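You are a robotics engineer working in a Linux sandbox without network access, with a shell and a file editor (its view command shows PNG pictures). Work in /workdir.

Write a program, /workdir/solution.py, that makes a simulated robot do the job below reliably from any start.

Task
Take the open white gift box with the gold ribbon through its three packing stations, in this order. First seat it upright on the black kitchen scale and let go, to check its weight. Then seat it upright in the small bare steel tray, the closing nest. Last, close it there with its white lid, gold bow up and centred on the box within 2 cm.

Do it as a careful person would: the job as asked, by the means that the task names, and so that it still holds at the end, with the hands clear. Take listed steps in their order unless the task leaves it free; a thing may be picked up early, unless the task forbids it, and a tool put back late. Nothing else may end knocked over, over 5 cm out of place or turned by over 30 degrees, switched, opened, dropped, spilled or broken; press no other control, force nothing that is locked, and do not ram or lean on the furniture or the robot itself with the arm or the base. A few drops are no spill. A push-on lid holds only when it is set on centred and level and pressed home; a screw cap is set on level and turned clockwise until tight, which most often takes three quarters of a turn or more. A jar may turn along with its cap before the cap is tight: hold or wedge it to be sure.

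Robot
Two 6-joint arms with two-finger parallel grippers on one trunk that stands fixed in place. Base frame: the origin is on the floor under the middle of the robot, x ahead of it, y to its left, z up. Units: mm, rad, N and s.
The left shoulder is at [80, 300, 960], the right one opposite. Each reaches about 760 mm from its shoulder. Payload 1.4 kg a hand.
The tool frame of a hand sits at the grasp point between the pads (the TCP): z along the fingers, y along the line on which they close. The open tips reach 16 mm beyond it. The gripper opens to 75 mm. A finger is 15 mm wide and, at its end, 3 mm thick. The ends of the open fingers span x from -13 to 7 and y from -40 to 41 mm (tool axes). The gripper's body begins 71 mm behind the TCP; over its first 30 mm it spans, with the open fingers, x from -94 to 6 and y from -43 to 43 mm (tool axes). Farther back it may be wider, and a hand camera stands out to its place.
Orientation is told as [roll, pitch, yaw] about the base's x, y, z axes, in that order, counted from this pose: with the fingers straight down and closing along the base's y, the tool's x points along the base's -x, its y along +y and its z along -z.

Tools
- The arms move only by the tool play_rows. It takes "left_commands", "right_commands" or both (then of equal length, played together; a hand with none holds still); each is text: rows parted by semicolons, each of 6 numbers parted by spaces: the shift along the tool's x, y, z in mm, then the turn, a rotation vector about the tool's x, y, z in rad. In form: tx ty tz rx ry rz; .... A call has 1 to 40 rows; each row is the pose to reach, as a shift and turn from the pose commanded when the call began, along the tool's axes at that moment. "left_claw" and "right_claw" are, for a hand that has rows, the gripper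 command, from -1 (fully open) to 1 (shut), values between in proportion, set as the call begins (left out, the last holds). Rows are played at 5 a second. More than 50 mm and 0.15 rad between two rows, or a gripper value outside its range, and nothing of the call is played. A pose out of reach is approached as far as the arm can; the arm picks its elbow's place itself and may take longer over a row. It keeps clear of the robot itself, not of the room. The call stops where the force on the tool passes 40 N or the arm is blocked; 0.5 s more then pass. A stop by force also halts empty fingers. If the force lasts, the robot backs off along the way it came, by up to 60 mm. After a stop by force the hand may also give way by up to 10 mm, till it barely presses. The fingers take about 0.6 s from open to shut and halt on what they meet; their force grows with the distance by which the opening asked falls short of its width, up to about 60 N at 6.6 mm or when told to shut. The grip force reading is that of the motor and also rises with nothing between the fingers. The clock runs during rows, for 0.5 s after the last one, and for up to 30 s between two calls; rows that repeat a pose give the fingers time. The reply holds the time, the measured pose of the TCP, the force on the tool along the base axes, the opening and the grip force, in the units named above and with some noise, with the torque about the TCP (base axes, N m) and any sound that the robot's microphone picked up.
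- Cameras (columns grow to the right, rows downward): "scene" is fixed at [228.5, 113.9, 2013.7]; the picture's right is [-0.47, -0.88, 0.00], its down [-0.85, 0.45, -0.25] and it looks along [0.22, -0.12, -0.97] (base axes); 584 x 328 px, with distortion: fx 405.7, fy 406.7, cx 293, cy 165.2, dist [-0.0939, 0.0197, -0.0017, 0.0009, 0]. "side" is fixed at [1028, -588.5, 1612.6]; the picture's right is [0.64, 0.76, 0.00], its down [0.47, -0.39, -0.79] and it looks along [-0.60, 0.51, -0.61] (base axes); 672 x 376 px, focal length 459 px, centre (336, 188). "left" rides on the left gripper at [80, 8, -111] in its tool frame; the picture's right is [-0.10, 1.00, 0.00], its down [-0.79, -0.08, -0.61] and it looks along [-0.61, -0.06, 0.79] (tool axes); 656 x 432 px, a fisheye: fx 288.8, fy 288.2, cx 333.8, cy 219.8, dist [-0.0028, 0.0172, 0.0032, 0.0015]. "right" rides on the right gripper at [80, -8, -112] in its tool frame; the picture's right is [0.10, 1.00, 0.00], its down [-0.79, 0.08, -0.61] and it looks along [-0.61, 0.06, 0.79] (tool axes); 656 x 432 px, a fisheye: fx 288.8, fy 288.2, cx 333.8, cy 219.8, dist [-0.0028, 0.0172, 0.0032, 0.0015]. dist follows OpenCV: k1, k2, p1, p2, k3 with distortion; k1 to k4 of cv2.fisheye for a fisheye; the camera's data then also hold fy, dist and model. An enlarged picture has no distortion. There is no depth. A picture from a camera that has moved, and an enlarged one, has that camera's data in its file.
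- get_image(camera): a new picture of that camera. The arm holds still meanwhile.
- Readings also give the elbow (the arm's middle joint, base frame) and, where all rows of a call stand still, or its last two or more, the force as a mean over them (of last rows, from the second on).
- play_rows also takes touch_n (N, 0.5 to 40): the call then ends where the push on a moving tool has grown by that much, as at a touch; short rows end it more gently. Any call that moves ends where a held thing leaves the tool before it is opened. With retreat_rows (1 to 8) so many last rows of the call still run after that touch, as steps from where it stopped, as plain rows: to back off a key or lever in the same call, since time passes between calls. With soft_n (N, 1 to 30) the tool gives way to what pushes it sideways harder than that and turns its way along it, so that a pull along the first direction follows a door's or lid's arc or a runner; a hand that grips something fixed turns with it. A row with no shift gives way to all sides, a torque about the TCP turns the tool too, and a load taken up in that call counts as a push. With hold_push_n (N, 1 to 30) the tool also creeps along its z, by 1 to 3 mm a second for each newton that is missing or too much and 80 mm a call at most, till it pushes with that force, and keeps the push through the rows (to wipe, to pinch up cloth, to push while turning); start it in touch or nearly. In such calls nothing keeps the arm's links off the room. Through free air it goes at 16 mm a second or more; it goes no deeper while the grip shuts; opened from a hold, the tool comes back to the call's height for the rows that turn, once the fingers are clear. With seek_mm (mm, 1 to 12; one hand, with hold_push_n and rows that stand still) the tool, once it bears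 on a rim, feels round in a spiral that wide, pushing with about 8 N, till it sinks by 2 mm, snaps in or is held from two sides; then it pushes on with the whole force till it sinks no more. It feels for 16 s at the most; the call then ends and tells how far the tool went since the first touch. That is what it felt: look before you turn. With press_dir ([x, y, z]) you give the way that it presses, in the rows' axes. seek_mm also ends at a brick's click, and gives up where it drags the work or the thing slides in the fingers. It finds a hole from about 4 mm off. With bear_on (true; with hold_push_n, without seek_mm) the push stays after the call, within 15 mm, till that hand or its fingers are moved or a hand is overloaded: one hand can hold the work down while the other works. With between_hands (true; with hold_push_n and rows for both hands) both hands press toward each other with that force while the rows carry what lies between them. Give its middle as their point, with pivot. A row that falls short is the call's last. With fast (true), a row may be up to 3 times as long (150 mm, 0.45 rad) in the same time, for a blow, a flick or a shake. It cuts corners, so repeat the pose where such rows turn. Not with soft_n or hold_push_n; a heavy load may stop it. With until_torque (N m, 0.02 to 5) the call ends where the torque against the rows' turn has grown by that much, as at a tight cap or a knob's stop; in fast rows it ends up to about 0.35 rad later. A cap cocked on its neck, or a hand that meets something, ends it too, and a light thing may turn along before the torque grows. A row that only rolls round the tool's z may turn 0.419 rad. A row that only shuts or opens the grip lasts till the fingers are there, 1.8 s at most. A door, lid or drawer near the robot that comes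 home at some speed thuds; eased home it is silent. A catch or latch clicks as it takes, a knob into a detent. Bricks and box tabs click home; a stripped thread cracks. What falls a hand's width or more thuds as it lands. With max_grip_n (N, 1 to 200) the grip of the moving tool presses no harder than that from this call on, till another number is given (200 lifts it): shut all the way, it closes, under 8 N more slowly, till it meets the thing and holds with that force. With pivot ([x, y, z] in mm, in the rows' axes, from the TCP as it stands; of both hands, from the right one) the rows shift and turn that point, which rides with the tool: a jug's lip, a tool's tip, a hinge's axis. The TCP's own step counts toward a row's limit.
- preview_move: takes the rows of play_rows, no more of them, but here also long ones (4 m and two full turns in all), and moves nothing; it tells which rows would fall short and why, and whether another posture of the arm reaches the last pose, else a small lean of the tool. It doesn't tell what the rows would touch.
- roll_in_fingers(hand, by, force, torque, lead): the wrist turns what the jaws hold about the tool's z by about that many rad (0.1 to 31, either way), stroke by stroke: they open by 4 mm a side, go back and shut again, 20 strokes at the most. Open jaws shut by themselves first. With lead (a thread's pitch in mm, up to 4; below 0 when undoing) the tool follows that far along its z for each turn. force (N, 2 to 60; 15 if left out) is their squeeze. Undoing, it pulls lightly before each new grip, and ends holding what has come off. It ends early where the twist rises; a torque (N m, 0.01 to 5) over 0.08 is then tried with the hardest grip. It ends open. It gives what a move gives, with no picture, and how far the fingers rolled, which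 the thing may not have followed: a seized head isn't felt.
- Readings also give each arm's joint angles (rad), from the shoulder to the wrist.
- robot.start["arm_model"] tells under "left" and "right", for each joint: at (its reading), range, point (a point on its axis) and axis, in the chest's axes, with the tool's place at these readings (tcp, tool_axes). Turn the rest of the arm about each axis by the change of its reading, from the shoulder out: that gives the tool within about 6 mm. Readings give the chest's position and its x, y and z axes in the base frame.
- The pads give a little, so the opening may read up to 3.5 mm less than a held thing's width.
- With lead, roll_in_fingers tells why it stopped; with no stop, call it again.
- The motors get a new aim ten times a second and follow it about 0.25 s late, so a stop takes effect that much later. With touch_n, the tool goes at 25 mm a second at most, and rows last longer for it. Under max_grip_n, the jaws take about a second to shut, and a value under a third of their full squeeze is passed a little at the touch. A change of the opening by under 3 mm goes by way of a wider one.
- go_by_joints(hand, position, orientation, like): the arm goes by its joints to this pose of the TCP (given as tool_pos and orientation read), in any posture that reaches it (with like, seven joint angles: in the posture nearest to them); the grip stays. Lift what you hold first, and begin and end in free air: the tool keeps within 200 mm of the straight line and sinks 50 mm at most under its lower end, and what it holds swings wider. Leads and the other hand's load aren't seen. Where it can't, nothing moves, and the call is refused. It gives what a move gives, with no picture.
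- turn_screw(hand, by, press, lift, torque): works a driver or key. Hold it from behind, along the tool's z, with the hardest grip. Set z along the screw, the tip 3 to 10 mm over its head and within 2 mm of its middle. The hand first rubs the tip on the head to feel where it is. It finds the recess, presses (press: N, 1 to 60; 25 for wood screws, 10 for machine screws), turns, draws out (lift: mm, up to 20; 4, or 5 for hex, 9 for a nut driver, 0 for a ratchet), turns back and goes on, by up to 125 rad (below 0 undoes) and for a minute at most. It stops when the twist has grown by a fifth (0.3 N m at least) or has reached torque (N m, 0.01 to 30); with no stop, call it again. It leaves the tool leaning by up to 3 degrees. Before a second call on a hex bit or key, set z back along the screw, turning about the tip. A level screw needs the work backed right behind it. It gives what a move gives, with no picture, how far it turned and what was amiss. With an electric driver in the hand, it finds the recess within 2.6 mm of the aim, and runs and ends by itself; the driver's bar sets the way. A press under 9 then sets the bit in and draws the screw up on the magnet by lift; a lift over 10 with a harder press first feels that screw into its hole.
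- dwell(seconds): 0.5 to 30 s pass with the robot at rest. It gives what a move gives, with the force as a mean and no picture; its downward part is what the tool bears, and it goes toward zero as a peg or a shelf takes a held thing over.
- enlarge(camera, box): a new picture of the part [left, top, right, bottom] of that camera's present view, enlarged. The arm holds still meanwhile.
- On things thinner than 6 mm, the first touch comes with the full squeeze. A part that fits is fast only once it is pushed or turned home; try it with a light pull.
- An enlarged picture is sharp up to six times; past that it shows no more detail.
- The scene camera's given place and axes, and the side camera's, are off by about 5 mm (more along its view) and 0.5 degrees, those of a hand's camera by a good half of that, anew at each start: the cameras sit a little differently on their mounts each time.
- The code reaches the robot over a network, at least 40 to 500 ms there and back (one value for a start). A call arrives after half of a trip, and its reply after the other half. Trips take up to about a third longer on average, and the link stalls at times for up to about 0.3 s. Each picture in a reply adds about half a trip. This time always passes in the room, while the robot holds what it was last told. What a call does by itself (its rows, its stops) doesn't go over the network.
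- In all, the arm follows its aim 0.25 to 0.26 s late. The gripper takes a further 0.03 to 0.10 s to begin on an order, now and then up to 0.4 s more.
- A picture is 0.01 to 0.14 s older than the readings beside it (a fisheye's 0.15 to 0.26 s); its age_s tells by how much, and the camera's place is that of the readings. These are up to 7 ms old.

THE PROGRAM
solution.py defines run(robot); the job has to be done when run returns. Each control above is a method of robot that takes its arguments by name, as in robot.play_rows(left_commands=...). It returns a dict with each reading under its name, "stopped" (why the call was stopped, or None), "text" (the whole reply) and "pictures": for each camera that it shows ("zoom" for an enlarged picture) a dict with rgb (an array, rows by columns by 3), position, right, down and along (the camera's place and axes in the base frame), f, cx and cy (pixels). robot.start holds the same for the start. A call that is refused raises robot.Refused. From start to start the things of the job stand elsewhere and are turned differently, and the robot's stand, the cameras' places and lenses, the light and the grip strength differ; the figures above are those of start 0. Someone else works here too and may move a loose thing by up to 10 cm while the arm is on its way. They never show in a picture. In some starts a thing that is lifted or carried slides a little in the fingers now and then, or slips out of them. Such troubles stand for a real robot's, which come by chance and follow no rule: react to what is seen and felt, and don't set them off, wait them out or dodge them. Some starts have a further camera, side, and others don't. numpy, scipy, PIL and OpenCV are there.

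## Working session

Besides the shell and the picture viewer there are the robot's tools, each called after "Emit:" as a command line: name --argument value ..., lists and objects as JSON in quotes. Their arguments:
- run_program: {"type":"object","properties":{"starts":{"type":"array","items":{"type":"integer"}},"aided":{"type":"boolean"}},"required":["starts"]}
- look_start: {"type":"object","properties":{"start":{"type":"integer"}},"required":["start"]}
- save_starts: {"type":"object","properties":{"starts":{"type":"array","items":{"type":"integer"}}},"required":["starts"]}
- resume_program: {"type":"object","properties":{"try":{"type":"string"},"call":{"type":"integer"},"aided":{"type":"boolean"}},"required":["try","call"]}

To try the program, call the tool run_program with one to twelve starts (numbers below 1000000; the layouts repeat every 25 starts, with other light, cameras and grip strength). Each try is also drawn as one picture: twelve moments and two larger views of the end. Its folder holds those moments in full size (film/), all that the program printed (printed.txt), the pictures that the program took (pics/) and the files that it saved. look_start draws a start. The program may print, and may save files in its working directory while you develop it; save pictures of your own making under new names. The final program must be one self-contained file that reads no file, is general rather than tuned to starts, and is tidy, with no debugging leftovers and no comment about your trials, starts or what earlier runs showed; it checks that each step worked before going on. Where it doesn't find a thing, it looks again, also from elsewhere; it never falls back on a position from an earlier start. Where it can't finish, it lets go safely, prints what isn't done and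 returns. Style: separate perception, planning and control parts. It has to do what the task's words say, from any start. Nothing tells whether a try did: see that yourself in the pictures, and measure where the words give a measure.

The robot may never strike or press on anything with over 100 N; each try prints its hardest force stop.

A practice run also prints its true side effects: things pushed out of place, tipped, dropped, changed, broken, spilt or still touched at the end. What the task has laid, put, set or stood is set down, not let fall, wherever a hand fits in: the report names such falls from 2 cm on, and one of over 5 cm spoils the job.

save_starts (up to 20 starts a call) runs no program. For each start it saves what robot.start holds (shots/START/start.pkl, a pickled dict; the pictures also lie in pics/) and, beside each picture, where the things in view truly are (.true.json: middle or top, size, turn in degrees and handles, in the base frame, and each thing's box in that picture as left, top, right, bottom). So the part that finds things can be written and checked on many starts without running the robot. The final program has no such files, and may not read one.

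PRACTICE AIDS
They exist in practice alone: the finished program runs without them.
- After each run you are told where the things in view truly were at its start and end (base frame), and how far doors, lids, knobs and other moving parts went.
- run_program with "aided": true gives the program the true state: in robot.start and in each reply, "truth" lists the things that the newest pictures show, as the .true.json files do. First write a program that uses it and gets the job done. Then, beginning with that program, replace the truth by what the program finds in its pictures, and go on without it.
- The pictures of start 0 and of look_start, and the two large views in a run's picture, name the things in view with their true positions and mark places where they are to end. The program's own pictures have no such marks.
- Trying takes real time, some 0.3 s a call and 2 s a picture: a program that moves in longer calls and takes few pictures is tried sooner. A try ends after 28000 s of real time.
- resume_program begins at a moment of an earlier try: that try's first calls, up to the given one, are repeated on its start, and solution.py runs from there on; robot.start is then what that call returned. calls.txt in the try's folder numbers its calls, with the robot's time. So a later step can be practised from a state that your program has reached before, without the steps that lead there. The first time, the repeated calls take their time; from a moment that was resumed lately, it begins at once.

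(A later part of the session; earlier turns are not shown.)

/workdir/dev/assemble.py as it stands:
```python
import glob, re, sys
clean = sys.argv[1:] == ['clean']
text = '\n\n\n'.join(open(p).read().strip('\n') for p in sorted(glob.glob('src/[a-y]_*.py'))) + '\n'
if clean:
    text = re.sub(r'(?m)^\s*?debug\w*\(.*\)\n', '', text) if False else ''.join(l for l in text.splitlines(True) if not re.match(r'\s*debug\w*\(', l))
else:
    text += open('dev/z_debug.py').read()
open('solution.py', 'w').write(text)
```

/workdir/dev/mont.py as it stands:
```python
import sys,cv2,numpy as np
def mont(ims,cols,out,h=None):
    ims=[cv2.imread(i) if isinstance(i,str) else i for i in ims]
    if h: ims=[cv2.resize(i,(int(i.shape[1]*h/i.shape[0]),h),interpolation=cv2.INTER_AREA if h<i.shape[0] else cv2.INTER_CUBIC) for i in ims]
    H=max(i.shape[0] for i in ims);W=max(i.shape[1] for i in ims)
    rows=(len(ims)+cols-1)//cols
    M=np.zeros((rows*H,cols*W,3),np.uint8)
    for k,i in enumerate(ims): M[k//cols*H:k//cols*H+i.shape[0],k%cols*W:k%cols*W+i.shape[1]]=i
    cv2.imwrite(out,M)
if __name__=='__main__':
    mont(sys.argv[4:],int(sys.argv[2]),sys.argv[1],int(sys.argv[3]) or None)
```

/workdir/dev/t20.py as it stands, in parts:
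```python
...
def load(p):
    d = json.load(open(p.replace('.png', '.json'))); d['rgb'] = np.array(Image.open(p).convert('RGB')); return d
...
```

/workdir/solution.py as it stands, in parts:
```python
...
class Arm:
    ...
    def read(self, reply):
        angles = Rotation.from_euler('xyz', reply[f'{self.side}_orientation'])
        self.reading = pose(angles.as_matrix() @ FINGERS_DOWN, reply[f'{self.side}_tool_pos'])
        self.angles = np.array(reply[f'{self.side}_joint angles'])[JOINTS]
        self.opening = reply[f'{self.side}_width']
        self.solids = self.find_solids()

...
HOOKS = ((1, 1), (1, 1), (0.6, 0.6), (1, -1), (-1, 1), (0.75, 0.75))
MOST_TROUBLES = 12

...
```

```bash
cd /workdir; cat src/f_plan.py src/g_control.py
```

```text
# ================================================================ planning

FINGERS_DOWN = np.diag([-1.0, 1.0, -1.0])
JOINTS = [0, 1, 3, 4, 5, 6]
STRETCHED_ELBOW = 0.3
BOX_GRIP_DEPTH = 30.0
BOW_SKEWS = (0, 12, -12, 22, -22, 32, -32, 42, -42)
HOOK_LEAN, HOOK_SLOPE, HOOK_PUSH = 4 * DEG, 0.5, 2.0


def tool_pose(position, heading, tilt):
    """Fingers tilted forward from straight down, toward heading, closing level."""
    return pose(turn(UP * heading) @ turn((0, -tilt, 0)) @ FINGERS_DOWN, position)


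def backed(tool, distance, rise=0.0):
    return shifted(tool, -tool[:3, 2] * distance + UP * rise)


def between(start, end, count):
    step = difference(end, start)
    return [nudged(start, step * share) for share in np.linspace(0, 1, count + 1)[1:]]


class Chain:
    """The kinematics of one arm, for many poses at once."""

    def __init__(self, start, side):
        model = start['arm_model'][side]
        chest = pose(np.array(start['chest axes']).T, start['chest position'])
        self.zero = np.array(model['at'])[JOINTS]
        self.limits = np.array(model['range'])[JOINTS]
        self.limits[2, 0] = STRETCHED_ELBOW
        self.points = carry_points(chest, np.array(model['point'])[JOINTS])
        self.axes = unit(np.array(model['axis'])[JOINTS] @ chest[:3, :3].T)
        axes = Rotation.from_matrix(np.array(model['tool_axes']).T).as_matrix()
        self.tool = chest @ pose(axes, model['tcp'])
        self.span = np.linalg.norm(np.diff(self.points[1:4], axis=0), axis=1).sum() - 3

    def bearing(self, positions):
        away = np.asarray(positions) - self.points[0]
        return np.arctan2(away[..., 1], away[..., 0])

    def forward(self, angles):
        """Tool poses, and each joint's place and axis, for rows of joint angles."""
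        frames, places, axes = np.tile(np.eye(4), (len(angles), 1, 1)), [], []
        for point, axis, change in zip(self.points, self.axes, (angles - self.zero).T):
            places.append(frames[:, :3, :3] @ point + frames[:, :3, 3])
            axes.append(frames[:, :3, :3] @ axis)
            joint = np.tile(np.eye(4), (len(angles), 1, 1))
            joint[:, :3, :3] = turn(change[:, None] * axis)
            joint[:, :3, 3] = point - joint[:, :3, :3] @ point
            frames = frames @ joint
        return frames @ self.tool, np.stack(places, axis=1), np.stack(axes, axis=1)

    def solve(self, goals):
        """Joint angles for tool poses, and each one's margin (below 0: out of reach).

        The margin is the least of the angles left to the joints' limits and the dm left to stretch;
        for a pose that is missed it falls further with the miss."""
        goals = np.asarray(goals)
        angles = np.tile([0, 0.3, 1.5, 0.8, np.pi / 2, 0], (len(goals), 1))
        angles[:, 0] = self.bearing(goals[:, :3, 3]) * self.axes[0, 2]
        for _ in range(25):
            tools, places, axes = self.forward(angles)
            twist = turn_vector(goals[:, :3, :3] @ tools[:, :3, :3].transpose(0, 2, 1))
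            error = np.c_[goals[:, :3, 3] - tools[:, :3, 3], 200 * twist]
            slopes = np.dstack([np.cross(axes, tools[:, None, :3, 3] - places), 200 * axes])
            steps = np.linalg.solve(slopes @ slopes.transpose(0, 2, 1) + 50 * np.eye(6),
                                    slopes @ error[..., None])[..., 0]
            angles += steps * 0.4 / np.maximum(np.abs(steps).max(axis=1, keepdims=True), 0.4)
            angles = np.clip(angles, self.limits[:, 0] - 0.15, self.limits[:, 1] + 0.15)
        margins = np.minimum(angles - self.limits[:, 0], self.limits[:, 1] - angles).min(axis=1)
        margins = np.minimum(margins, (self.span - np.linalg.norm(places[:, 3] - places[:, 1], axis=1)) / 100)
        miss = np.linalg.norm(error, axis=1)
        return angles, np.where(miss < 1, margins, np.minimum(margins, 0) - miss / 100)

    def toward(self, tool, shift):
        """The tool shifted by as much of shift as the arm can reach."""
        options = [shifted(tool, shift * share) for share in np.linspace(0, 1, 7)]
        return options[max(np.flatnonzero(self.solve(options)[1] > 0), default=0)]

    def within_reach(self, tools):
        """The tool poses, drawn toward the shoulder where a little of that helps, and the least margin."""
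        options = [[shifted(tool, -turn(UP * self.bearing(tool[:3, 3]))[:, 0] * pull)
                    for pull in range(0, 25, 3)] for tool in tools]
        margins = self.solve(np.concatenate(options))[1].reshape(len(tools), -1)
        choices = np.argmax(margins > -0.02, axis=1)
        return [row[k] for row, k in zip(options, choices)], margins[np.arange(len(tools)), choices].min()

    def link_solids(self, angles):
        places = self.forward(np.array([angles]))[1][0]
        return [link_solid(places[a], places[b], radius)
                for a, b, radius in ((1, 2, 40), (2, 3, 38), (3, 4, 38), (4, 5, 34))]

    def raised(self, tool, z):
        """The tool at least at height z, tilted forward as far as the arm needs to get there."""
        high = shifted(tool, UP * max(z - tool[2, 3], 0))
        across = turn(UP * self.bearing(tool[:3, 3]))[:, 1]
        options = [nudged(high, np.r_[0, 0, 0, -across * tilt * DEG]) for tilt in range(0, 41, 5)]
        return options[np.argmax(np.minimum(self.solve(options)[1], 0.12))]

    def rest_pose(self):
        """Drawn in and turned outward, clear of the bench and of the view from above."""
        heading = np.sign(self.points[0, 1]) * 35 * DEG
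        position = self.points[0] + 210 * turn(UP * heading)[:, 0]
        return tool_pose((*position[:2], BENCH_Z + 180), heading, 25 * DEG)

    def search_poses(self):
        """Raised poses whose camera looks over this arm's side of the bench and over its middle."""
        headings = np.sign(self.points[0, 1]) * np.array([15, -35]) * DEG
        return [tool_pose((*(self.points[0] + 290 * turn(UP * heading)[:, 0])[:2], BENCH_Z + 250),
                          heading, 35 * DEG) for heading in headings]


# A way to move a thing: the arm that does it, the tool's pose in the thing's frame, the turn that
# the closing fingers give the thing, its goal, the corner that goes down first, and the height at
# which its foot travels.
Plan = namedtuple('Plan', 'arm grasp skew goal corner lift_z margin merit')


def box_grasps():
    """Pinches on the middle of a wall, the fingers leaning along it and clear of the next wall."""
    for tilt in np.arange(35, 61, 5) * DEG:
        depth = min(BOX_GRIP_DEPTH, BOX_HALF / np.tan(tilt) - 7 / np.sin(tilt) - 10)
        for out in SIDES:
            spot = out * (BOX_HALF - BOX_WALL / 2) + UP * (BOX_HEIGHT - depth)
            for heading in np.arctan2(out[1], out[0]) + np.array([-90, 90]) * DEG:
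                yield tool_pose(spot, heading, tilt)


def bow_grasps():
    """Pinches across the bow's knot, with the fingertips just clear of the lid."""
    for tilt in np.arange(25, 56, 5) * DEG:
        tips_below = 16 * np.cos(tilt) + 7 * np.sin(tilt)
        for heading in (BOW_TURN, BOW_TURN + np.pi):
            spot = UP * (LID_SKIRT + 2 + tips_below) - turn(UP * heading)[:, 0] * 5
            yield tool_pose(spot, heading, tilt)


def turned(degrees):
    return upright(0, 0, 0, degrees * DEG)


def quarter_turns(frame):
    return [frame @ turned(90 * k) for k in range(4)]


def lifted(frame, z):
    return upright(*frame[:2, 3], z, yaw_of(frame))


def travel_height(name, start, goal, lowest, obstacles):
    """The least height for the thing's foot, from lowest up, that clears the things on its way."""
    for z in lowest + np.arange(0, 150, 15):
        way = between(lifted(start, z), lifted(goal, z), 6)
        if clearance([s for frame in way for s in thing_solids(name, frame)], obstacles) > 20:
            break
    return z


def leading_corner(name, seat, shoulder):
    """The lid goes down with the corner nearest to the shoulder first; the box goes down level."""
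    return np.sign(carry_points(inverse(seat), shoulder)) * (1, 1, 0) * (name == 'lid')


def over_seat(seat, corner, height):
    """A thing's pose on its way down, at a height above its seat.

    The leading corner dips outside the box's rim and drifts inward, so that the two sides of the
    skirt next to it catch the box and centre it. Once all four sides overlap, the lid levels out."""
    caught = LID_OVERLAP - 2
    share = ramp(height, 6, caught)
    drift = HOOK_SLOPE * (max(height, caught) - LID_OVERLAP) - HOOK_PUSH
    return seat @ pose(turn(np.cross(UP, corner) * HOOK_LEAN * share), corner * drift * share + UP * height)


def plan_transfer(arm, name, place, skew, goals, lift_z, obstacles):
    """The arm's best plan to reach a thing at its place and take it to one of the goals, or None."""
    def faces_away(tool):
        heading = np.arctan2(tool[1, 2], tool[0, 2])
        return abs(wrap(heading - arm.chain.bearing(tool[:3, 3]))) < 85 * DEG and abs(heading) < 105 * DEG

    start, ways, routes = place @ skew, [], []
    for grasp in box_grasps() if name == 'box' else bow_grasps():
        for goal in goals:
            if faces_away(start @ grasp) and faces_away(goal @ grasp):
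                corner = leading_corner(name, goal, arm.chain.points[0])
                passed = (start, lifted(start, lift_z), over_seat(goal, corner, lift_z - goal[2, 3]),
                          shifted(goal, UP * 20), goal)
                ways.append((grasp, skew, goal, corner, lift_z))
                routes.append([frame @ grasp for frame in passed]
                              + [backed(end @ grasp, 70) for end in (start, goal)])
    options = []
    for way, route, margin in zip(ways, routes, arm.margins(routes) if routes else []):
        tilt, swing = np.arccos(-way[0][2, 2]), np.linalg.norm(difference(way[2], start)[3:])
        merit = min(margin, 0.42) - 0.5 * abs(tilt - 43 * DEG) - 0.03 * swing
        if margin > -0.03:
            options.append((Plan(arm, *way, margin, merit), route))
    for plan, route in sorted(options, key=lambda option: -option[0].merit):
        if clearance([s for tool in route for s in hand_solids(tool)], obstacles + [BENCH_SOLID]) > 12:
            return plan
    return None


def plan_moves(arms, name, start, seat, twists, lift_z, obstacles):
    """Plans for a transfer, best first.

    Where reach is short, the bow is gripped askew, or the thing is set down with one of the twists."""
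    plans = []
    for skew, twist, arm in product(BOW_SKEWS if name == 'lid' else (0,), twists, arms):
        plan = plan_transfer(arm, name, start, turned(skew), quarter_turns(seat @ turned(twist)),
                             lift_z, obstacles)
        if plan is not None:
            plans.append((round(max(0.2 - plan.margin, 0) * 20), abs(skew + twist), -plan.merit, plan))
    return [ranked[-1] for ranked in sorted(plans, key=lambda ranked: ranked[:3])]


def plan_lookout(chain, mount, spot, busy, obstacles, scene_eye):
    """A tool pose whose camera sees the spot from the side, out of the busy arm's way."""
    ring = np.array([spot + 95 * turn(UP * a)[:, 0] + UP * z
                     for a in np.arange(12) * 30 * DEG for z in (-50, 50)])
    options = []
    for bearing in np.arange(-180, 180, 12) * DEG:
        for distance in (300, 340, 390, 440, 500, 560):
            eye = spot - turn(UP * bearing)[:, 0] * distance
            eye[2] = BENCH_Z + 205
            for glance in (-20 * DEG, 0, 20 * DEG):
                tool = tool_pose((0, 0, 0), bearing + glance, 48 * DEG)
                tool[:3, 3] = eye - tool[:3, :3] @ mount[:3, 3]
                if tool[0, 3] < spot[0] + 20 and eye[0] > 200:
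                    options.append((tool, eye, distance / 500 + abs(glance) / 4))
    best, best_cost = None, np.inf
    for (tool, eye, cost), angles, margin in zip(options, *chain.solve([o[0] for o in options])):
        cost += max(0.3 - margin, 0)
        if margin < 0.1 or cost > best_cost:
            continue
        solids = hand_solids(tool) + finger_solids(tool, 75) + chain.link_solids(angles)
        cost += behind(busy, eye, ring, 5).mean() + 2 * behind(solids, scene_eye, ring, 10).mean()
        if cost < best_cost and clearance(solids, obstacles) > 40:
            gap = clearance(solids, busy)
            cost += max(110 - gap, 0) / 200
            if gap > 55 and cost < best_cost:
                best, best_cost = tool, cost
    return best


# ================================================================ control

OPEN, AJAR, SHUT = -1.0, -0.3, 1.0
MOST_ROWS, MOST_SHORTFALL, HOPELESS_MARGIN = 40, 35.0, -0.24
RUN_UP, WIND_UP = 26.0, np.array([0.016, 0.0, 0.02, 0.02, 0.035, 0.025])


class Arm:
    """One arm. Its readings are corrected by what the cameras last showed of its true pose."""

    def __init__(self, robot, side):
        self.robot, self.side = robot, side
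        self.chain = Chain(robot.start, side)
        self.shift, self.twist = np.zeros(3), np.eye(3)
        self.claw = OPEN
        self.read(robot.start)
        self.command = self.reading
        self.mount = inverse(self.reading) @ camera_pose(robot.start['pictures'][side])

    def read(self, reply):
        angles = Rotation.from_euler('xyz', reply[f'{self.side}_orientation'])
        self.reading = pose(angles.as_matrix() @ FINGERS_DOWN, reply[f'{self.side}_tool_pos'])
        self.angles = np.array(reply[f'{self.side}_joint angles'])[JOINTS]
        self.opening = reply[f'{self.side}_width']
        self.solids = self.find_solids()

    def corrected(self, reading):
        return pose(reading[:3, :3] @ self.twist, reading[:3, 3] + self.shift)

    def as_read(self, tool):
        return pose(tool[:3, :3] @ self.twist.T, tool[:3, 3] - self.shift)

    @property
    def tool(self):
        return self.corrected(self.reading)

    def learn(self, tool):
        """Take tool as the true pose that goes with the present reading."""
        self.shift = tool[:3, 3] - self.reading[:3, 3]
        self.twist = self.reading[:3, :3].T @ tool[:3, :3]
        self.solids = self.find_solids()

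    def find_solids(self):
        return hand_solids(self.tool) + finger_solids(self.tool, self.opening) \
            + [s._replace(frame=shifted(s.frame, self.shift))
               for s in self.chain.link_solids(self.angles)]

    def margins(self, routes):
        """The tightest margin of reach along each of several equally long lists of tool poses."""
        commands = [self.as_read(tool) for route in routes for tool in route]
        return self.chain.solve(commands)[1].reshape(len(routes), -1).min(axis=1)

    def play(self, commands, **options):
        """Command the poses, one row each. Tells whether the arm could reach them all."""
        commands, margin = self.chain.within_reach(commands)
        if margin < HOPELESS_MARGIN:
            raise Trouble(f'the {self.side} arm would not reach its goal')
        for first in range(0, len(commands), MOST_ROWS):
            batch = commands[first:first + MOST_ROWS]
            steps = [inverse(self.command) @ command for command in batch]
            rows = ';'.join(' '.join(f'{v:.4f}' for v in (*step[:3, 3], *turn_vector(step[:3, :3])))
                            for step in steps)
            try:
                reply = self.robot.play_rows(**{f'{self.side}_commands': rows,
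                                                f'{self.side}_claw': self.claw}, **options)
            except self.robot.Refused as refusal:
                raise Trouble(f'a move of the {self.side} arm was refused: {refusal}') from None
            self.read(reply)
            short = 'out of reach' in reply['text']
            self.command = self.reading if short or reply['stopped'] else batch[-1]
            debug_play(self)
            if reply['stopped']:
                raise Trouble(f'the {self.side} arm was stopped: {reply["stopped"]}')
            if short:
                if np.linalg.norm(difference(commands[-1], self.reading)[:3]) > MOST_SHORTFALL:
                    raise Trouble(f'the {self.side} arm cannot reach its goal')
                return False
        return True

    def glide(self, commands, speed):
        """Command straight lines through the poses, at speed (mm/s) with soft starts and stops."""
        rows, start = [], self.command
        for end in commands:
            step = difference(end, start)
            length = max(np.linalg.norm(step[:3]), 260 * np.linalg.norm(step[3:]))
            count = int(np.ceil(length * 5 / speed + 0.01))
            share = np.linspace(0, 1, count + 1)[1:]
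            rows += [nudged(start, step * s) for s in share - 0.04 * np.sin(2 * np.pi * share)]
            start = end
        return self.play(rows)

    def move(self, *tools, speed=90):
        self.glide([self.as_read(tool) for tool in tools], speed)

    def follow(self, tools):
        """Pass through the tool poses, one row each, keeping whatever lag the joints have."""
        lag = difference(self.command, self.reading)
        self.play([nudged(self.as_read(tool), lag) for tool in tools])

    def rise(self, distance):
        """Go straight up until the reading has risen by the distance."""
        goal_z = self.reading[2, 3] + distance
        for _ in range(3):
            left = goal_z - self.reading[2, 3]
            if left > 4:
                self.glide([self.chain.toward(self.command, UP * (left + 6))], 60)

    def hoist(self, *tools, speed):
        """Move, aiming higher by as much as the arm hangs below its command now."""
        sag = max(self.command[2, 3] - self.reading[2, 3], 0)
        self.glide([self.chain.toward(self.as_read(tool), UP * sag) for tool in tools], speed)

    def settle(self, tool):
        """Work against the joints' friction until the reading is close to the tool pose."""
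        goal = self.as_read(tool)
        for _ in range(6):
            step = difference(goal, self.reading)
            command = nudged(self.command, step)
            close = np.abs(step[:3]).max() < 1.5 and np.linalg.norm(step[3:]) < 1 * DEG
            if close or np.linalg.norm(difference(command, goal)[:3]) > 24:
                break
            self.glide([command], 40)

    def relax(self):
        """Stop pressing: command the pose that the arm has."""
        self.glide([self.reading], 30)

    def grip(self, claw, rows, **options):
        self.claw = claw
        self.play([self.command] * rows, **options)

    def rest(self):
        """Rise clear of the things, then draw in; by the joints if the straight way fails."""
        goal = self.chain.rest_pose()
        if np.linalg.norm(difference(goal, self.reading)[:3]) < 20:
            return
        try:
            if self.reading[2, 3] < goal[2, 3] - 10:
                self.glide([self.chain.raised(self.reading, goal[2, 3])], 120)
            self.glide([goal], 150)
        except Trouble:
            if self.reading[2, 3] < BENCH_Z + 110:
                raise
            self.swing(goal)

    def swing(self, goal):
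        orientation = Rotation.from_matrix(goal[:3, :3] @ FINGERS_DOWN).as_euler('xyz')
        try:
            self.read(self.robot.go_by_joints(hand=self.side, position=goal[:3, 3].tolist(),
                                              orientation=orientation.tolist()))
        except self.robot.Refused as refusal:
            raise Trouble(f'the {self.side} arm cannot draw in: {refusal}') from None
        self.command = self.reading


class Easing:
    """Moves of an arm down a line onto much the same pose, each from the same side in every joint.

    Friction then leaves much the same lag each time, so the mean lag so far is allowed for."""

    def __init__(self, arm, line):
        self.arm, self.line, self.sides, self.lags = arm, line, None, []

    def pace(self, command):
        """Near full stretch the elbow would race and overshoot: there the run-up is shorter and slower."""
        low, high = self.arm.chain.solve([command, shifted(command, self.line * RUN_UP)])[0]
        return np.clip(0.15 / np.abs(high - low).max(), 0.5, 1)

    def go(self, tool):
        arm, chain = self.arm, self.arm.chain
        lag = np.mean(self.lags[-4:], axis=0) if self.lags else np.r_[-UP * 8, 0, 0, 0]
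        command = nudged(arm.as_read(tool), -lag)
        pace = self.pace(command)
        high = chain.toward(command, self.line * RUN_UP * pace)
        low_angles, high_angles = chain.solve([command, high])[0]
        travel = high_angles - low_angles
        if self.sides is None:
            self.sides = np.where(travel > 0.002, 1, -1)
        extra = self.sides * np.maximum(WIND_UP - np.abs(travel), 0)
        plain, wound = chain.forward(np.array([high_angles, high_angles + extra]))[0]
        if arm.glide([wound @ inverse(plain) @ high, command], 45 * pace):
            self.lags.append(difference(arm.reading, arm.command))
        else:
            arm.glide([command], 45)
```

```bash
cd /workdir; python3 dev/mont.py v/m.png 2 420 runs/024_start236/fit_032.jpg runs/024_start236/fit_033.jpg runs/024_start236/fit_036.jpg runs/024_start236/fit_037.jpg; cat dev/show.sh; cat dev/z_debug.py
```

```text
show () 
{ 
    grep -v 'confirm .* True' runs/$1/debug.txt | grep -v 'stops so far' | awk -v a=$2 -v b=$3 '{n=substr($1,2)+0; if(n>=a&&n<=b)print}' | sed 's/  */ /g; s/watch //' | cut -c1-200
}


# ---------------------------------------------------------------- development wrapper
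import os as _os, pickle as _pickle, time as _time, traceback as _tb
np.set_printoptions(precision=2, suppress=True, linewidth=200)
_LOG = open('debug.txt', 'w'); _STATE = {'n': 0, 'last': {}, 'truth': {}, 'fits': [], 'plays': [], 'tracks': []}
_TN = {'box': 'gift box', 'lid': 'box lid', 'tray': 'drip tray', 'scale': 'kitchen scale'}
def _say(*a):
    print(f"[{_STATE['n']}]", *a, file=_LOG); _LOG.flush()
def _desc(T): return f"{T[:3,3].round(1)} y{yaw_of(T)/DEG:.1f} l{(np.array([-T[1,2],T[0,2]])/DEG).round(1)}"
def debug(tag, tr):
    arm, name = tr.holder, tr.name
    L = _STATE['last']; t = _STATE['truth'].get(_TN[name]); d = difference(arm.reading, arm.command)
    _say(tag, name, _desc(tr.world[name].pose), 'off', tr.deviation()[0].round(1), 'h', round(tr.height(), 1), _STATE.pop('shares', ''),
         '| T', (t['centre'], t['yaw'], t['tilt'], t['foot_top_z'][0]) if t else None,
         '| lag', d[:3].round(1), 'w', arm.opening, 'g', tr.grasp[:3, 3].round(0), round(np.arccos(-tr.grasp[2, 2]) / DEG, 1))
def debug_shares(shares, n): _STATE['shares'] = f'{np.round(shares, 2)}x{n}'
def debug_moved(name, hits): _say('moved?', name, len(hits), round(float(np.mean(hits)), 2) if hits else None)
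def debug_say(t): _say('TROUBLE', t, _STATE.pop('shares', ''))
def debug_play(arm): _STATE['plays'].append((_STATE['n'], arm.side, arm.command.copy(), arm.reading.copy(), arm.angles.copy(), _STATE['last'].get(arm.side + '_contact_force')))
class _Proxy:
    def __init__(s, r): s._r = r; s.start = r.start; s.Refused = r.Refused
    def __getattr__(s, n):
        f = getattr(s._r, n)
        def g(**k):
            _STATE['n'] += 1
            r = f(**k)
            if 'time' in r: _STATE['last'] = r
            for t in r.get('truth') or []:
                if 'centre' in t: _STATE['truth'][t['name']] = t
            if r.get('stopped'): _say('STOPPED', r['stopped'])
            extra = [l for l in r['text'].split('\n') if n == 'play_rows' and not l.startswith(('left_', 'right_', 'time', 'chest', 'left joints', 'right joints'))]
            if extra and not r.get('stopped'): _say('TEXT', extra)
            return r
        return g
_fit0 = World.fit
def _draw(view, things, hidden):
    im = np.ascontiguousarray(view.rgb[..., ::-1]).astype(np.uint8)
    for t in things:
        for m in match_thing(view, t, 2, hidden):
            e, s, P = misfit(m)
            for a, w, ee, ss in zip(view.project(P), m.weights, e, s):
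                c = (0, 0, 255) if w == 0 else ((0, 200, 0) if abs(ee) < max(1, 1.2 * np.linalg.norm(ss)) else (255, 0, 255))
                cv2.circle(im, tuple(np.rint(a * 16).astype(int).tolist()), 16, c, -1, cv2.LINE_AA, 4)
    return im
_view0 = View.__init__
def _view1(s, picture, camera):
    _view0(s, picture, camera); s.n = _STATE['n']
View.__init__ = _view1
def _fit1(s, pairs, reach, *a, **k):
    bodies = {id(b): b for v, t in pairs for b in (v.camera, t)}
    before = {i: (b.pose.copy(), b.guess.copy(), b.doubt.copy()) for i, b in bodies.items()}
    known = {n: t.pose.copy() for n, t in s.things.items()}
    r = _fit0(s, pairs, reach, *a, **k)
    _STATE['fits'].append(dict(pairs=[(v.n, id(v.camera), id(t), t.edges.__name__) for v, t in pairs], before=before,
        after={i: (b.pose.copy(), None) for i, b in bodies.items()}, reach=reach, known=known, result=r,
        arms=[tuple(x) for a_ in s.arms.values() for x in a_.solids]))
    if _STATE.get('quiet'):
        _STATE['views'].update({v.n: v for v, t in pairs if v.free.all()}); return r
    for v in {id(v): v for v, t in pairs}.values():
        cv2.imwrite(f'fit_{v.n:03d}.jpg', _draw(v, [t for w, t in pairs if w is v], s.hidden), [1, 88])
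    return r
World.fit = _fit1
_sight0 = World.sight
def _sight1(s, arm, name, *a, **k):
    n0 = len(_STATE['fits']); r = _sight0(s, arm, name, *a, **k)
    _say('sight', arm.side, name, r, 'tries', len(_STATE['fits']) - n0, _STATE.pop('shares', [np.round(f['result'][0], 2) for f in _STATE['fits'][n0:]]), 'shift', arm.shift.round(1), 'twist', (turn_vector(arm.twist) / DEG).round(1))
    return r
World.sight = _sight1
_orient0 = World.orient
def _orient1(s, arm):
    n0 = len(_STATE['fits']); r = _orient0(s, arm)
    _say('orient', arm.side, r, 'tries', len(_STATE['fits']) - n0, _STATE.pop('shares', ''), 'shift', arm.shift.round(1), 'twist', (turn_vector(arm.twist) / DEG).round(1))
    return r
World.orient = _orient1
_examine0 = World.examine
def _examine1(s, name, guess, *a, **k):
    n0 = len(_STATE['fits']); r = _examine0(s, name, guess, *a, **k)
    _say('confirm', name, r.share > 0.8, round(float(r.share), 2), 'fits', (len(_STATE['fits']) - n0) // 2, _desc(r.frame))
    return r
World.examine = _examine1
_track0 = World.track
def _track1(s, name, guess, base, watcher, reach):
    n0 = len(_STATE['fits']); known = {n: t.pose.copy() for n, t in s.things.items()}; cam = watcher.tool @ watcher.mount
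    _STATE['quiet'] = True; _STATE['views'] = {}
    r = _track0(s, name, guess, base, watcher, reach)
    _STATE['quiet'] = False; del _STATE['fits'][n0:]
    _STATE['tracks'].append(dict(n=_STATE['n'], name=name, base=base, scene=s.scene.pose, camera=cam, guess=guess, under=known[base], reach=reach, known=known,
        arms=[tuple(x) for a_ in s.arms.values() for x in a_.solids], old=(s[name].pose, s[base].pose, None), truth=dict(_STATE['truth']), seen=r))
    for v in _STATE['views'].values():
        if v.camera is not s.scene: v.camera.expect(watcher.tool @ watcher.mount)
        cv2.imwrite(f'fit_{v.n:03d}.jpg', _draw(v, [s[name], s[base]], s.hidden), [1, 88])
    return r
World.track = _track1
_run0 = run
def run(robot):
    t0 = _time.time()
    try: _run0(_Proxy(robot))
    except Exception:
        _say(_tb.format_exc()); print(_tb.format_exc()[-600:])
    _say('real time', round(_time.time() - t0))
    _pickle.dump(_STATE['fits'], open('fits.pkl', 'wb')); _pickle.dump(_STATE['plays'], open('plays.pkl', 'wb')); _pickle.dump(_STATE['tracks'], open('tracks.pkl', 'wb'))
```

View /workdir/v/m.png

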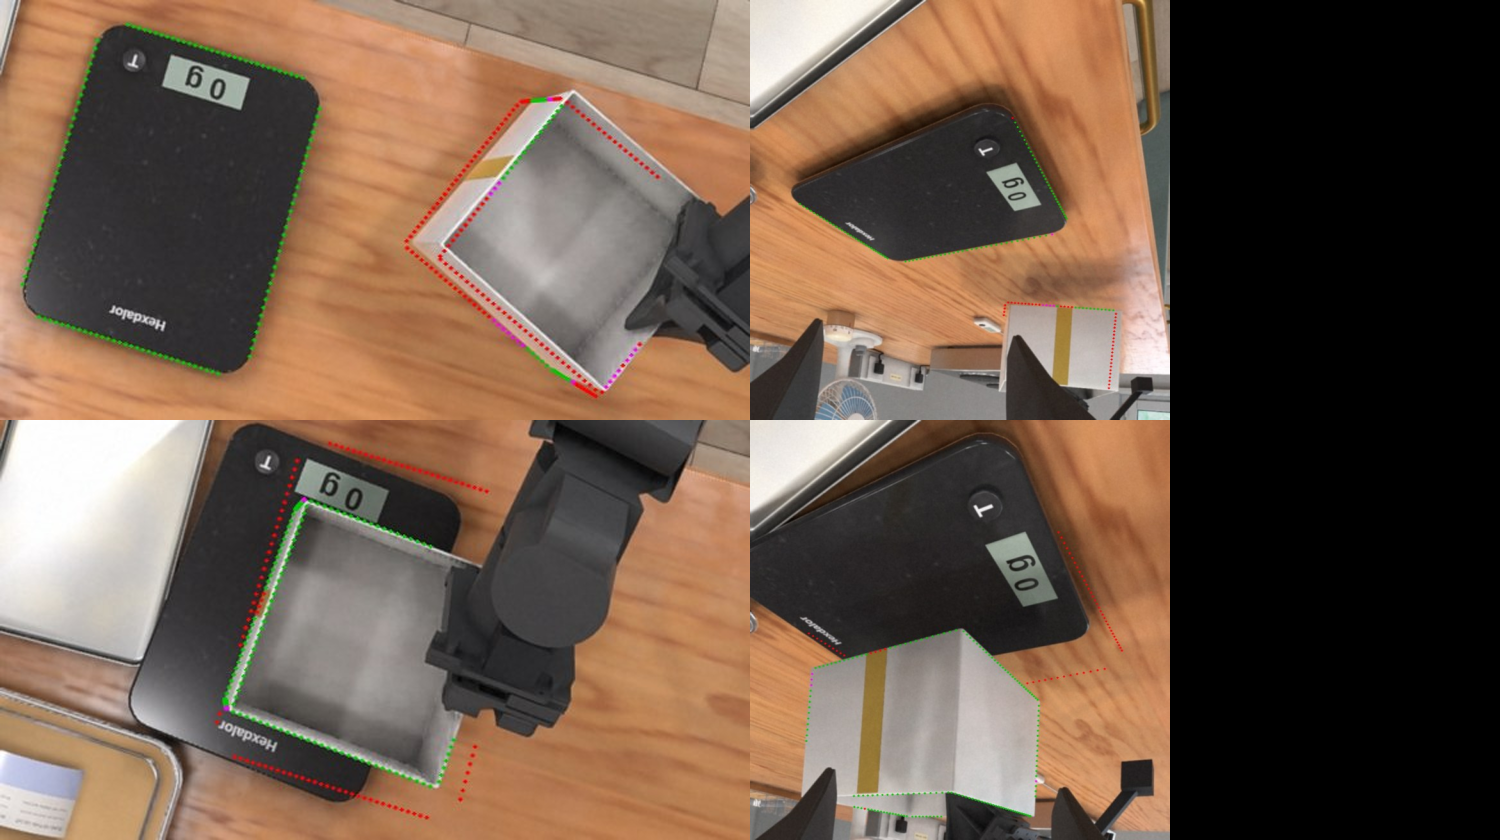

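```bash
cd /workdir; . dev/show.sh; show 024_start236 17 58 | cut -c1-230; cat runs/024_start236/printed.txt | head -30; python3 - <<'E'
import pickle, numpy as np
np.set_printoptions(precision=1, suppress=True, linewidth=200)
P=pickle.load(open('runs/024_start236/plays.pkl','rb'))
for n,side,c,r,a,f in P:
    if 28<=n<=48: print(n,side,c[:3,3],r[:3,3],np.round(a,2),f)
T=pickle.load(open('runs/024_start236/tracks.pkl','rb'))
for t in T[:3]:
    print(t['n'],t['seen'], t['guess'][:3,3], t['old'][0][:3,3]); 
    for k,v in t['truth'].items():
        if k in('gift box','kitchen scale'): print('   ',k,v['centre'],v['yaw'],v['tilt'],v['foot_top_z'])
E
```

```text
[19] orient right True tries 1 [1. 1. 0.78 0. ]x0 shift [ -1.9 -11.8 -4.7] twist [-0.6 1.4 -3.6]
[21] sight left box True tries 1 [0.98 0.8 0.81 0.29]x0 shift [-12.2 2.3 18.4] twist [-3.5 -3.6 2.4]
[23] sight left box True tries 1 [0.89]x0 shift [-12.2 0.8 17.6] twist [-4.2 -4. 1.9]
[24] moved? box 207 0.98
[26] sight left box True tries 1 [0.89]x0 shift [-14.6 3.1 17.6] twist [-5. -5.1 0.3]
[27] moved? box 197 0.97
[28] at grasp box [563.7 388.9 910. ] y66.8 l[-0. -0.] off [ 93.4 278.8] h -18.0 | T ([565.0, 399.0, 958.0], -23.0, 0, 910.0) | lag [-1.4 -0. 3. ] w 75.0 g [64. 0. 70.] 55.0
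[29] gripped box [563.7 388.9 910. ] y66.8 l[-0. -0.] off [ 93.4 278.8] h -18.0 | T ([562.0, 398.0, 959.0], -25.0, 0, 910.0) | lag [-0.1 -0.5 3.3] w 2.5 g [65. -1. 70.] 55.4
[33] box [560.1 386.7 966.7] y66.7 l[-0.5 2.3] off [ 97.8 276.4] h 38.7 [0.85 0.49 1. 0.98]x0 | T ([554.0, 396.0, 1015.0], -25.0, 1, 965.0) | lag [-2.1 -1.6 -8. ] w 2.5 g [65. -1. 70.] 55.4
[50] TROUBLE the scale is not where it was [0.95 0.97 0.51 0.51]x0
[53] confirm scale False 0.3 fits 2 [617.1 140.6 910. ] y-4.2 l[0. 0.]
Trouble: the scale is not where it was.
Trouble: the arms cannot take the box to the tray.
Trouble: the arms cannot take the box to the tray.
Trouble: the arms cannot take the box to the tray.
Trouble: the arms cannot take the box to the tray.
Trouble: the arms cannot take the box to the tray.
Trouble: the arms cannot take the box to the tray.
Trouble: the arms cannot take the box to the tray.
Trouble: the arms cannot take the box to the tray.
Trouble: the arms cannot take the box to the tray.
Trouble: the arms cannot take the box to the tray.
Trouble: the arms cannot take the box to the tray.
Not done: seat the box in the tray; close the box with its lid.
28 left [606.3 445.  959.4] [604.9 445.  962.4] [-0.4  0.8  1.   0.8  0.9 -0.6] [-10.4, -5.6, -2.6]
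29 left [606.3 445.  959.4] [606.2 444.5 962.7] [-0.4  0.8  1.   0.8  0.9 -0.6] [-4.8, -2.7, -0.4]
30 left [ 606.3  445.  1017.4] [ 603.6  443.3 1008.6] [-0.4  0.9  0.6  1.1  0.9 -0.6] [2.5, 1.5, -0.1]
31 left [ 606.3  445.  1025.4] [ 604.2  443.4 1017.4] [-0.4  1.   0.4  1.2  0.9 -0.6] [-2.1, -1.1, -1.7]
34 left [ 642.2  203.  1022.4] [ 638.1  205.5 1018.4] [0.2 0.7 1.  0.6 1.6 0.1] [-5.2, 2.3, -3.3]
35 left [ 642.2  203.  1012.4] [ 639.3  205.4 1012.1] [0.2 0.7 1.  0.6 1.6 0.1] [-0.8, 0.6, 0.9]
38 left [ 604.9  445.  1014.7] [ 603.5  445.1 1016. ] [-0.4  0.8  0.7  1.   0.9 -0.6] [-3.1, -1.5, -1.3]
39 left [603.5 445.1 959.3] [606.6 443.9 962.6] [-0.4  0.8  1.   0.7  0.9 -0.6] [10.1, 6.2, 4.6]
40 left [600.4 446.3 956.1] [605.7 445.2 962.3] [-0.4  0.8  1.   0.7  0.9 -0.6] [3.6, 2.1, 2.7]
41 left [598.2 446.2 953.1] [605.1 446.2 962. ] [-0.4  0.8  1.   0.7  0.9 -0.6] [-2.0, -1.0, 0.5]
42 left [596.6 445.1 950.5] [605.1 445.3 962.1] [-0.4  0.8  1.   0.7  0.9 -0.6] [1.7, 0.9, 2.9]
43 left [595.  444.9 947.7] [604.5 445.  962. ] [-0.4  0.8  1.   0.7  0.9 -0.6] [3.6, 1.6, 2.0]
44 left [594. 445. 945.] [603.9 445.3 962.3] [-0.4  0.8  1.   0.7  0.9 -0.6] [-0.2, -1.4, 1.5]
45 left [593.6 444.8 942.1] [603.8 444.6 962.2] [-0.4  0.8  1.   0.7  0.9 -0.6] [5.1, 1.4, 3.0]
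46 left [603.8 444.6 962.2] [604.6 444.  962.3] [-0.4  0.8  1.   0.7  0.9 -0.6] [8.0, 5.4, 4.3]
47 left [603.8 444.6 962.2] [603.9 444.  960.8] [-0.4  0.8  1.   0.7  0.9 -0.6] [0.6, 1.1, 0.1]
48 left [ 565.9  459.5 1019.4] [ 566.9  457.9 1008.2] [-0.5  0.7  1.   0.9  0.9 -0.7] [-1.8, -0.8, -2.5]
33 (np.False_, np.True_) [560.1 386.7 966.7] [560.1 386.7 966.7]
    gift box [554.0, 396.0, 1015.0] -25.0 1 [965.0, 1065.0]
    kitchen scale [610.0, 150.0, 919.0] -90.0 0 [910.0, 928.0]
37 (np.True_, False) [621.4 144.2 959.2] [619.8 126.5 967.5]
    gift box [620.0, 139.0, 1017.0] -3.0 4 [963.0, 1071.0]
    kitchen scale [615.0, 94.0, 919.0] -94.0 0 [910.0, 928.0]
78 (np.True_, np.True_) [554.5 388.1 961.4] [555.7 386.3 960.4]
    gift box [558.0, 396.0, 1008.0] -25.0 2 [957.0, 1059.0]
    kitchen scale [615.0, 94.0, 919.0] -94.0 0 [910.0, 928.0]
```

```bash
cd /workdir; python3 dev/mont.py v/m.png 2 380 runs/024_start236/film/03_38s.png runs/024_start236/film/04_65s.png runs/024_start236/film/05_86s.png runs/024_start236/film/11_222s.png; cat runs/024_start236/calls.txt | sed -n 34p; ls runs/024_start236/pics | head -50; ls runs | tail -20
```

```text
34 64.7 s play_rows
000_left.json
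000_left.png
000_right.json
000_right.png
000_scene.json
000_scene.png
000_side.json
000_side.png
006_scene.json
006_scene.png
007_zoom.json
007_zoom.png
008_scene.json
008_scene.png
009_zoom.json
009_zoom.png
010_scene.json
010_scene.png
011_zoom.json
011_zoom.png
012_scene.json
012_scene.png
013_zoom.json
013_zoom.png
014_zoom.json
014_zoom.png
015_zoom.json
015_zoom.png
017_zoom.json
017_zoom.png
018_zoom.json
018_zoom.png
022_right.json
022_right.png
025_left.json
025_left.png
027_left.json
027_left.png
028_zoom.json
028_zoom.png
031_left.json
031_left.png
032_zoom.json
032_zoom.png
038_zoom.json
038_zoom.png
039_zoom.json
039_zoom.png
043_zoom.json
043_zoom.png
020_start107
021_start200
021_start201
021_start202
021_start203
021_start204
021_start205
021_start206
021_start208
021_start209
021_start210
021_start211
021_start212
023_start211
023_start57
023_start82
024_start211
024_start214
024_start236
024_start261
```

View /workdir/v/m.png

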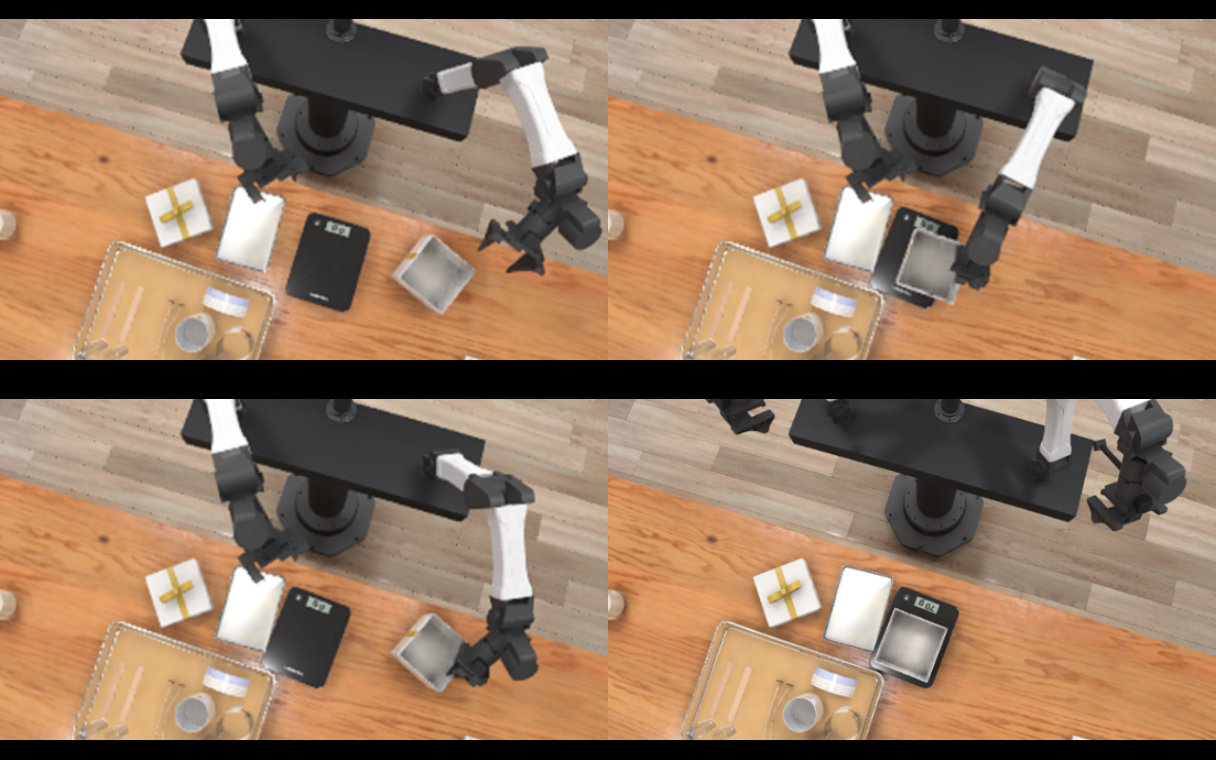

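```bash
cd /workdir; python3 - <<'E'
import re
s=open('dev/z_debug.py').read()
s=s.replace("            r = f(**k)\n","            r = f(**k)\n            _STATE.setdefault('calls', []).append((_STATE['n'], n, k, {a: b for a, b in r.items() if a != 'pictures'}))\n")
s=s.replace("    _pickle.dump(_STATE['fits']","    _pickle.dump(_STATE.get('calls'), open('calls.pkl', 'wb'))\n    _pickle.dump(_STATE['fits']")
open('dev/z_debug.py','w').write(s)
E
cat dev/build.sh; dev/build.sh; sed -i 's/^MOST_TROUBLES = 12/MOST_TROUBLES = 1/' solution.py; grep -n MOST_TROUBLES solution.py
```

```text
#!/bin/bash
cd /workdir; python3 dev/assemble.py $1
python3 -m py_compile solution.py && wc -l solution.py
1829 solution.py
1363:MOST_TROUBLES = 1
1710:        while self.undone and troubles < MOST_TROUBLES:
```

Emit:
run_program --starts '[236]' --aided true

```text
start 236: the program ran to its end; ended at 263 s after 156 calls; force stops 0; side effects: none; picture: runs/025_start236/film.png
truly, at the start (base frame, mm): gift box middle [565.0, 399.0, 958.0], turned -23.0 degrees; kitchen scale pan top [628.0, 150.0, 928.0], turned -90.0 degrees; drip tray top [587.0, -68.0, 912.0], turned -177.0 degrees; box lid middle [604.0, -253.0, 936.0], turned -52.0 degrees; kitchen scale tare button middle [524.0, 95.0, 929.0], slid to -0.0 (shut 0.0, open 2.0); kitchen scale middle [610.0, 150.0, 919.0], turned -90.0 degrees; label drawer middle [637.0, 180.0, 829.0], slid to 0.0 (shut 0.0, open 300.0); drip tray middle [587.0, -65.0, 915.0], turned -177.0 degrees; tool drawer middle [637.0, -580.0, 829.0], slid to 0.0 (shut 0.0, open 300.0)
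truly, at the end (base frame, mm): gift box middle [589.0, -65.0, 962.0], turned 3.0 degrees; kitchen scale pan top [628.0, 150.0, 928.0], turned -90.0 degrees; drip tray top [587.0, -68.0, 912.0], turned -177.0 degrees; box lid middle [590.0, -65.0, 1011.0], turned 3.0 degrees
truly, parts that move: kitchen scale tare button slides from 0 (shut) to 2 (open) mm: -0 at the start, -0 to -0 on the way, -0 at the end; label drawer slides from 0 (shut) to 300 (open) mm: 0 at the start, 0 to 0 on the way, 0 at the end; tool drawer slides from 0 (shut) to 300 (open) mm: 0 at the start, 0 to 0 on the way, 0 at the end; thermometer key slides from 0 (shut) to 2 (open) mm: -0 at the start, -0 to -0 on the way, -0 at the end; wick drawer slides from 0 (shut) to 300 (open) mm: 0 at the start, 0 to 0 on the way, 0 at the end
```

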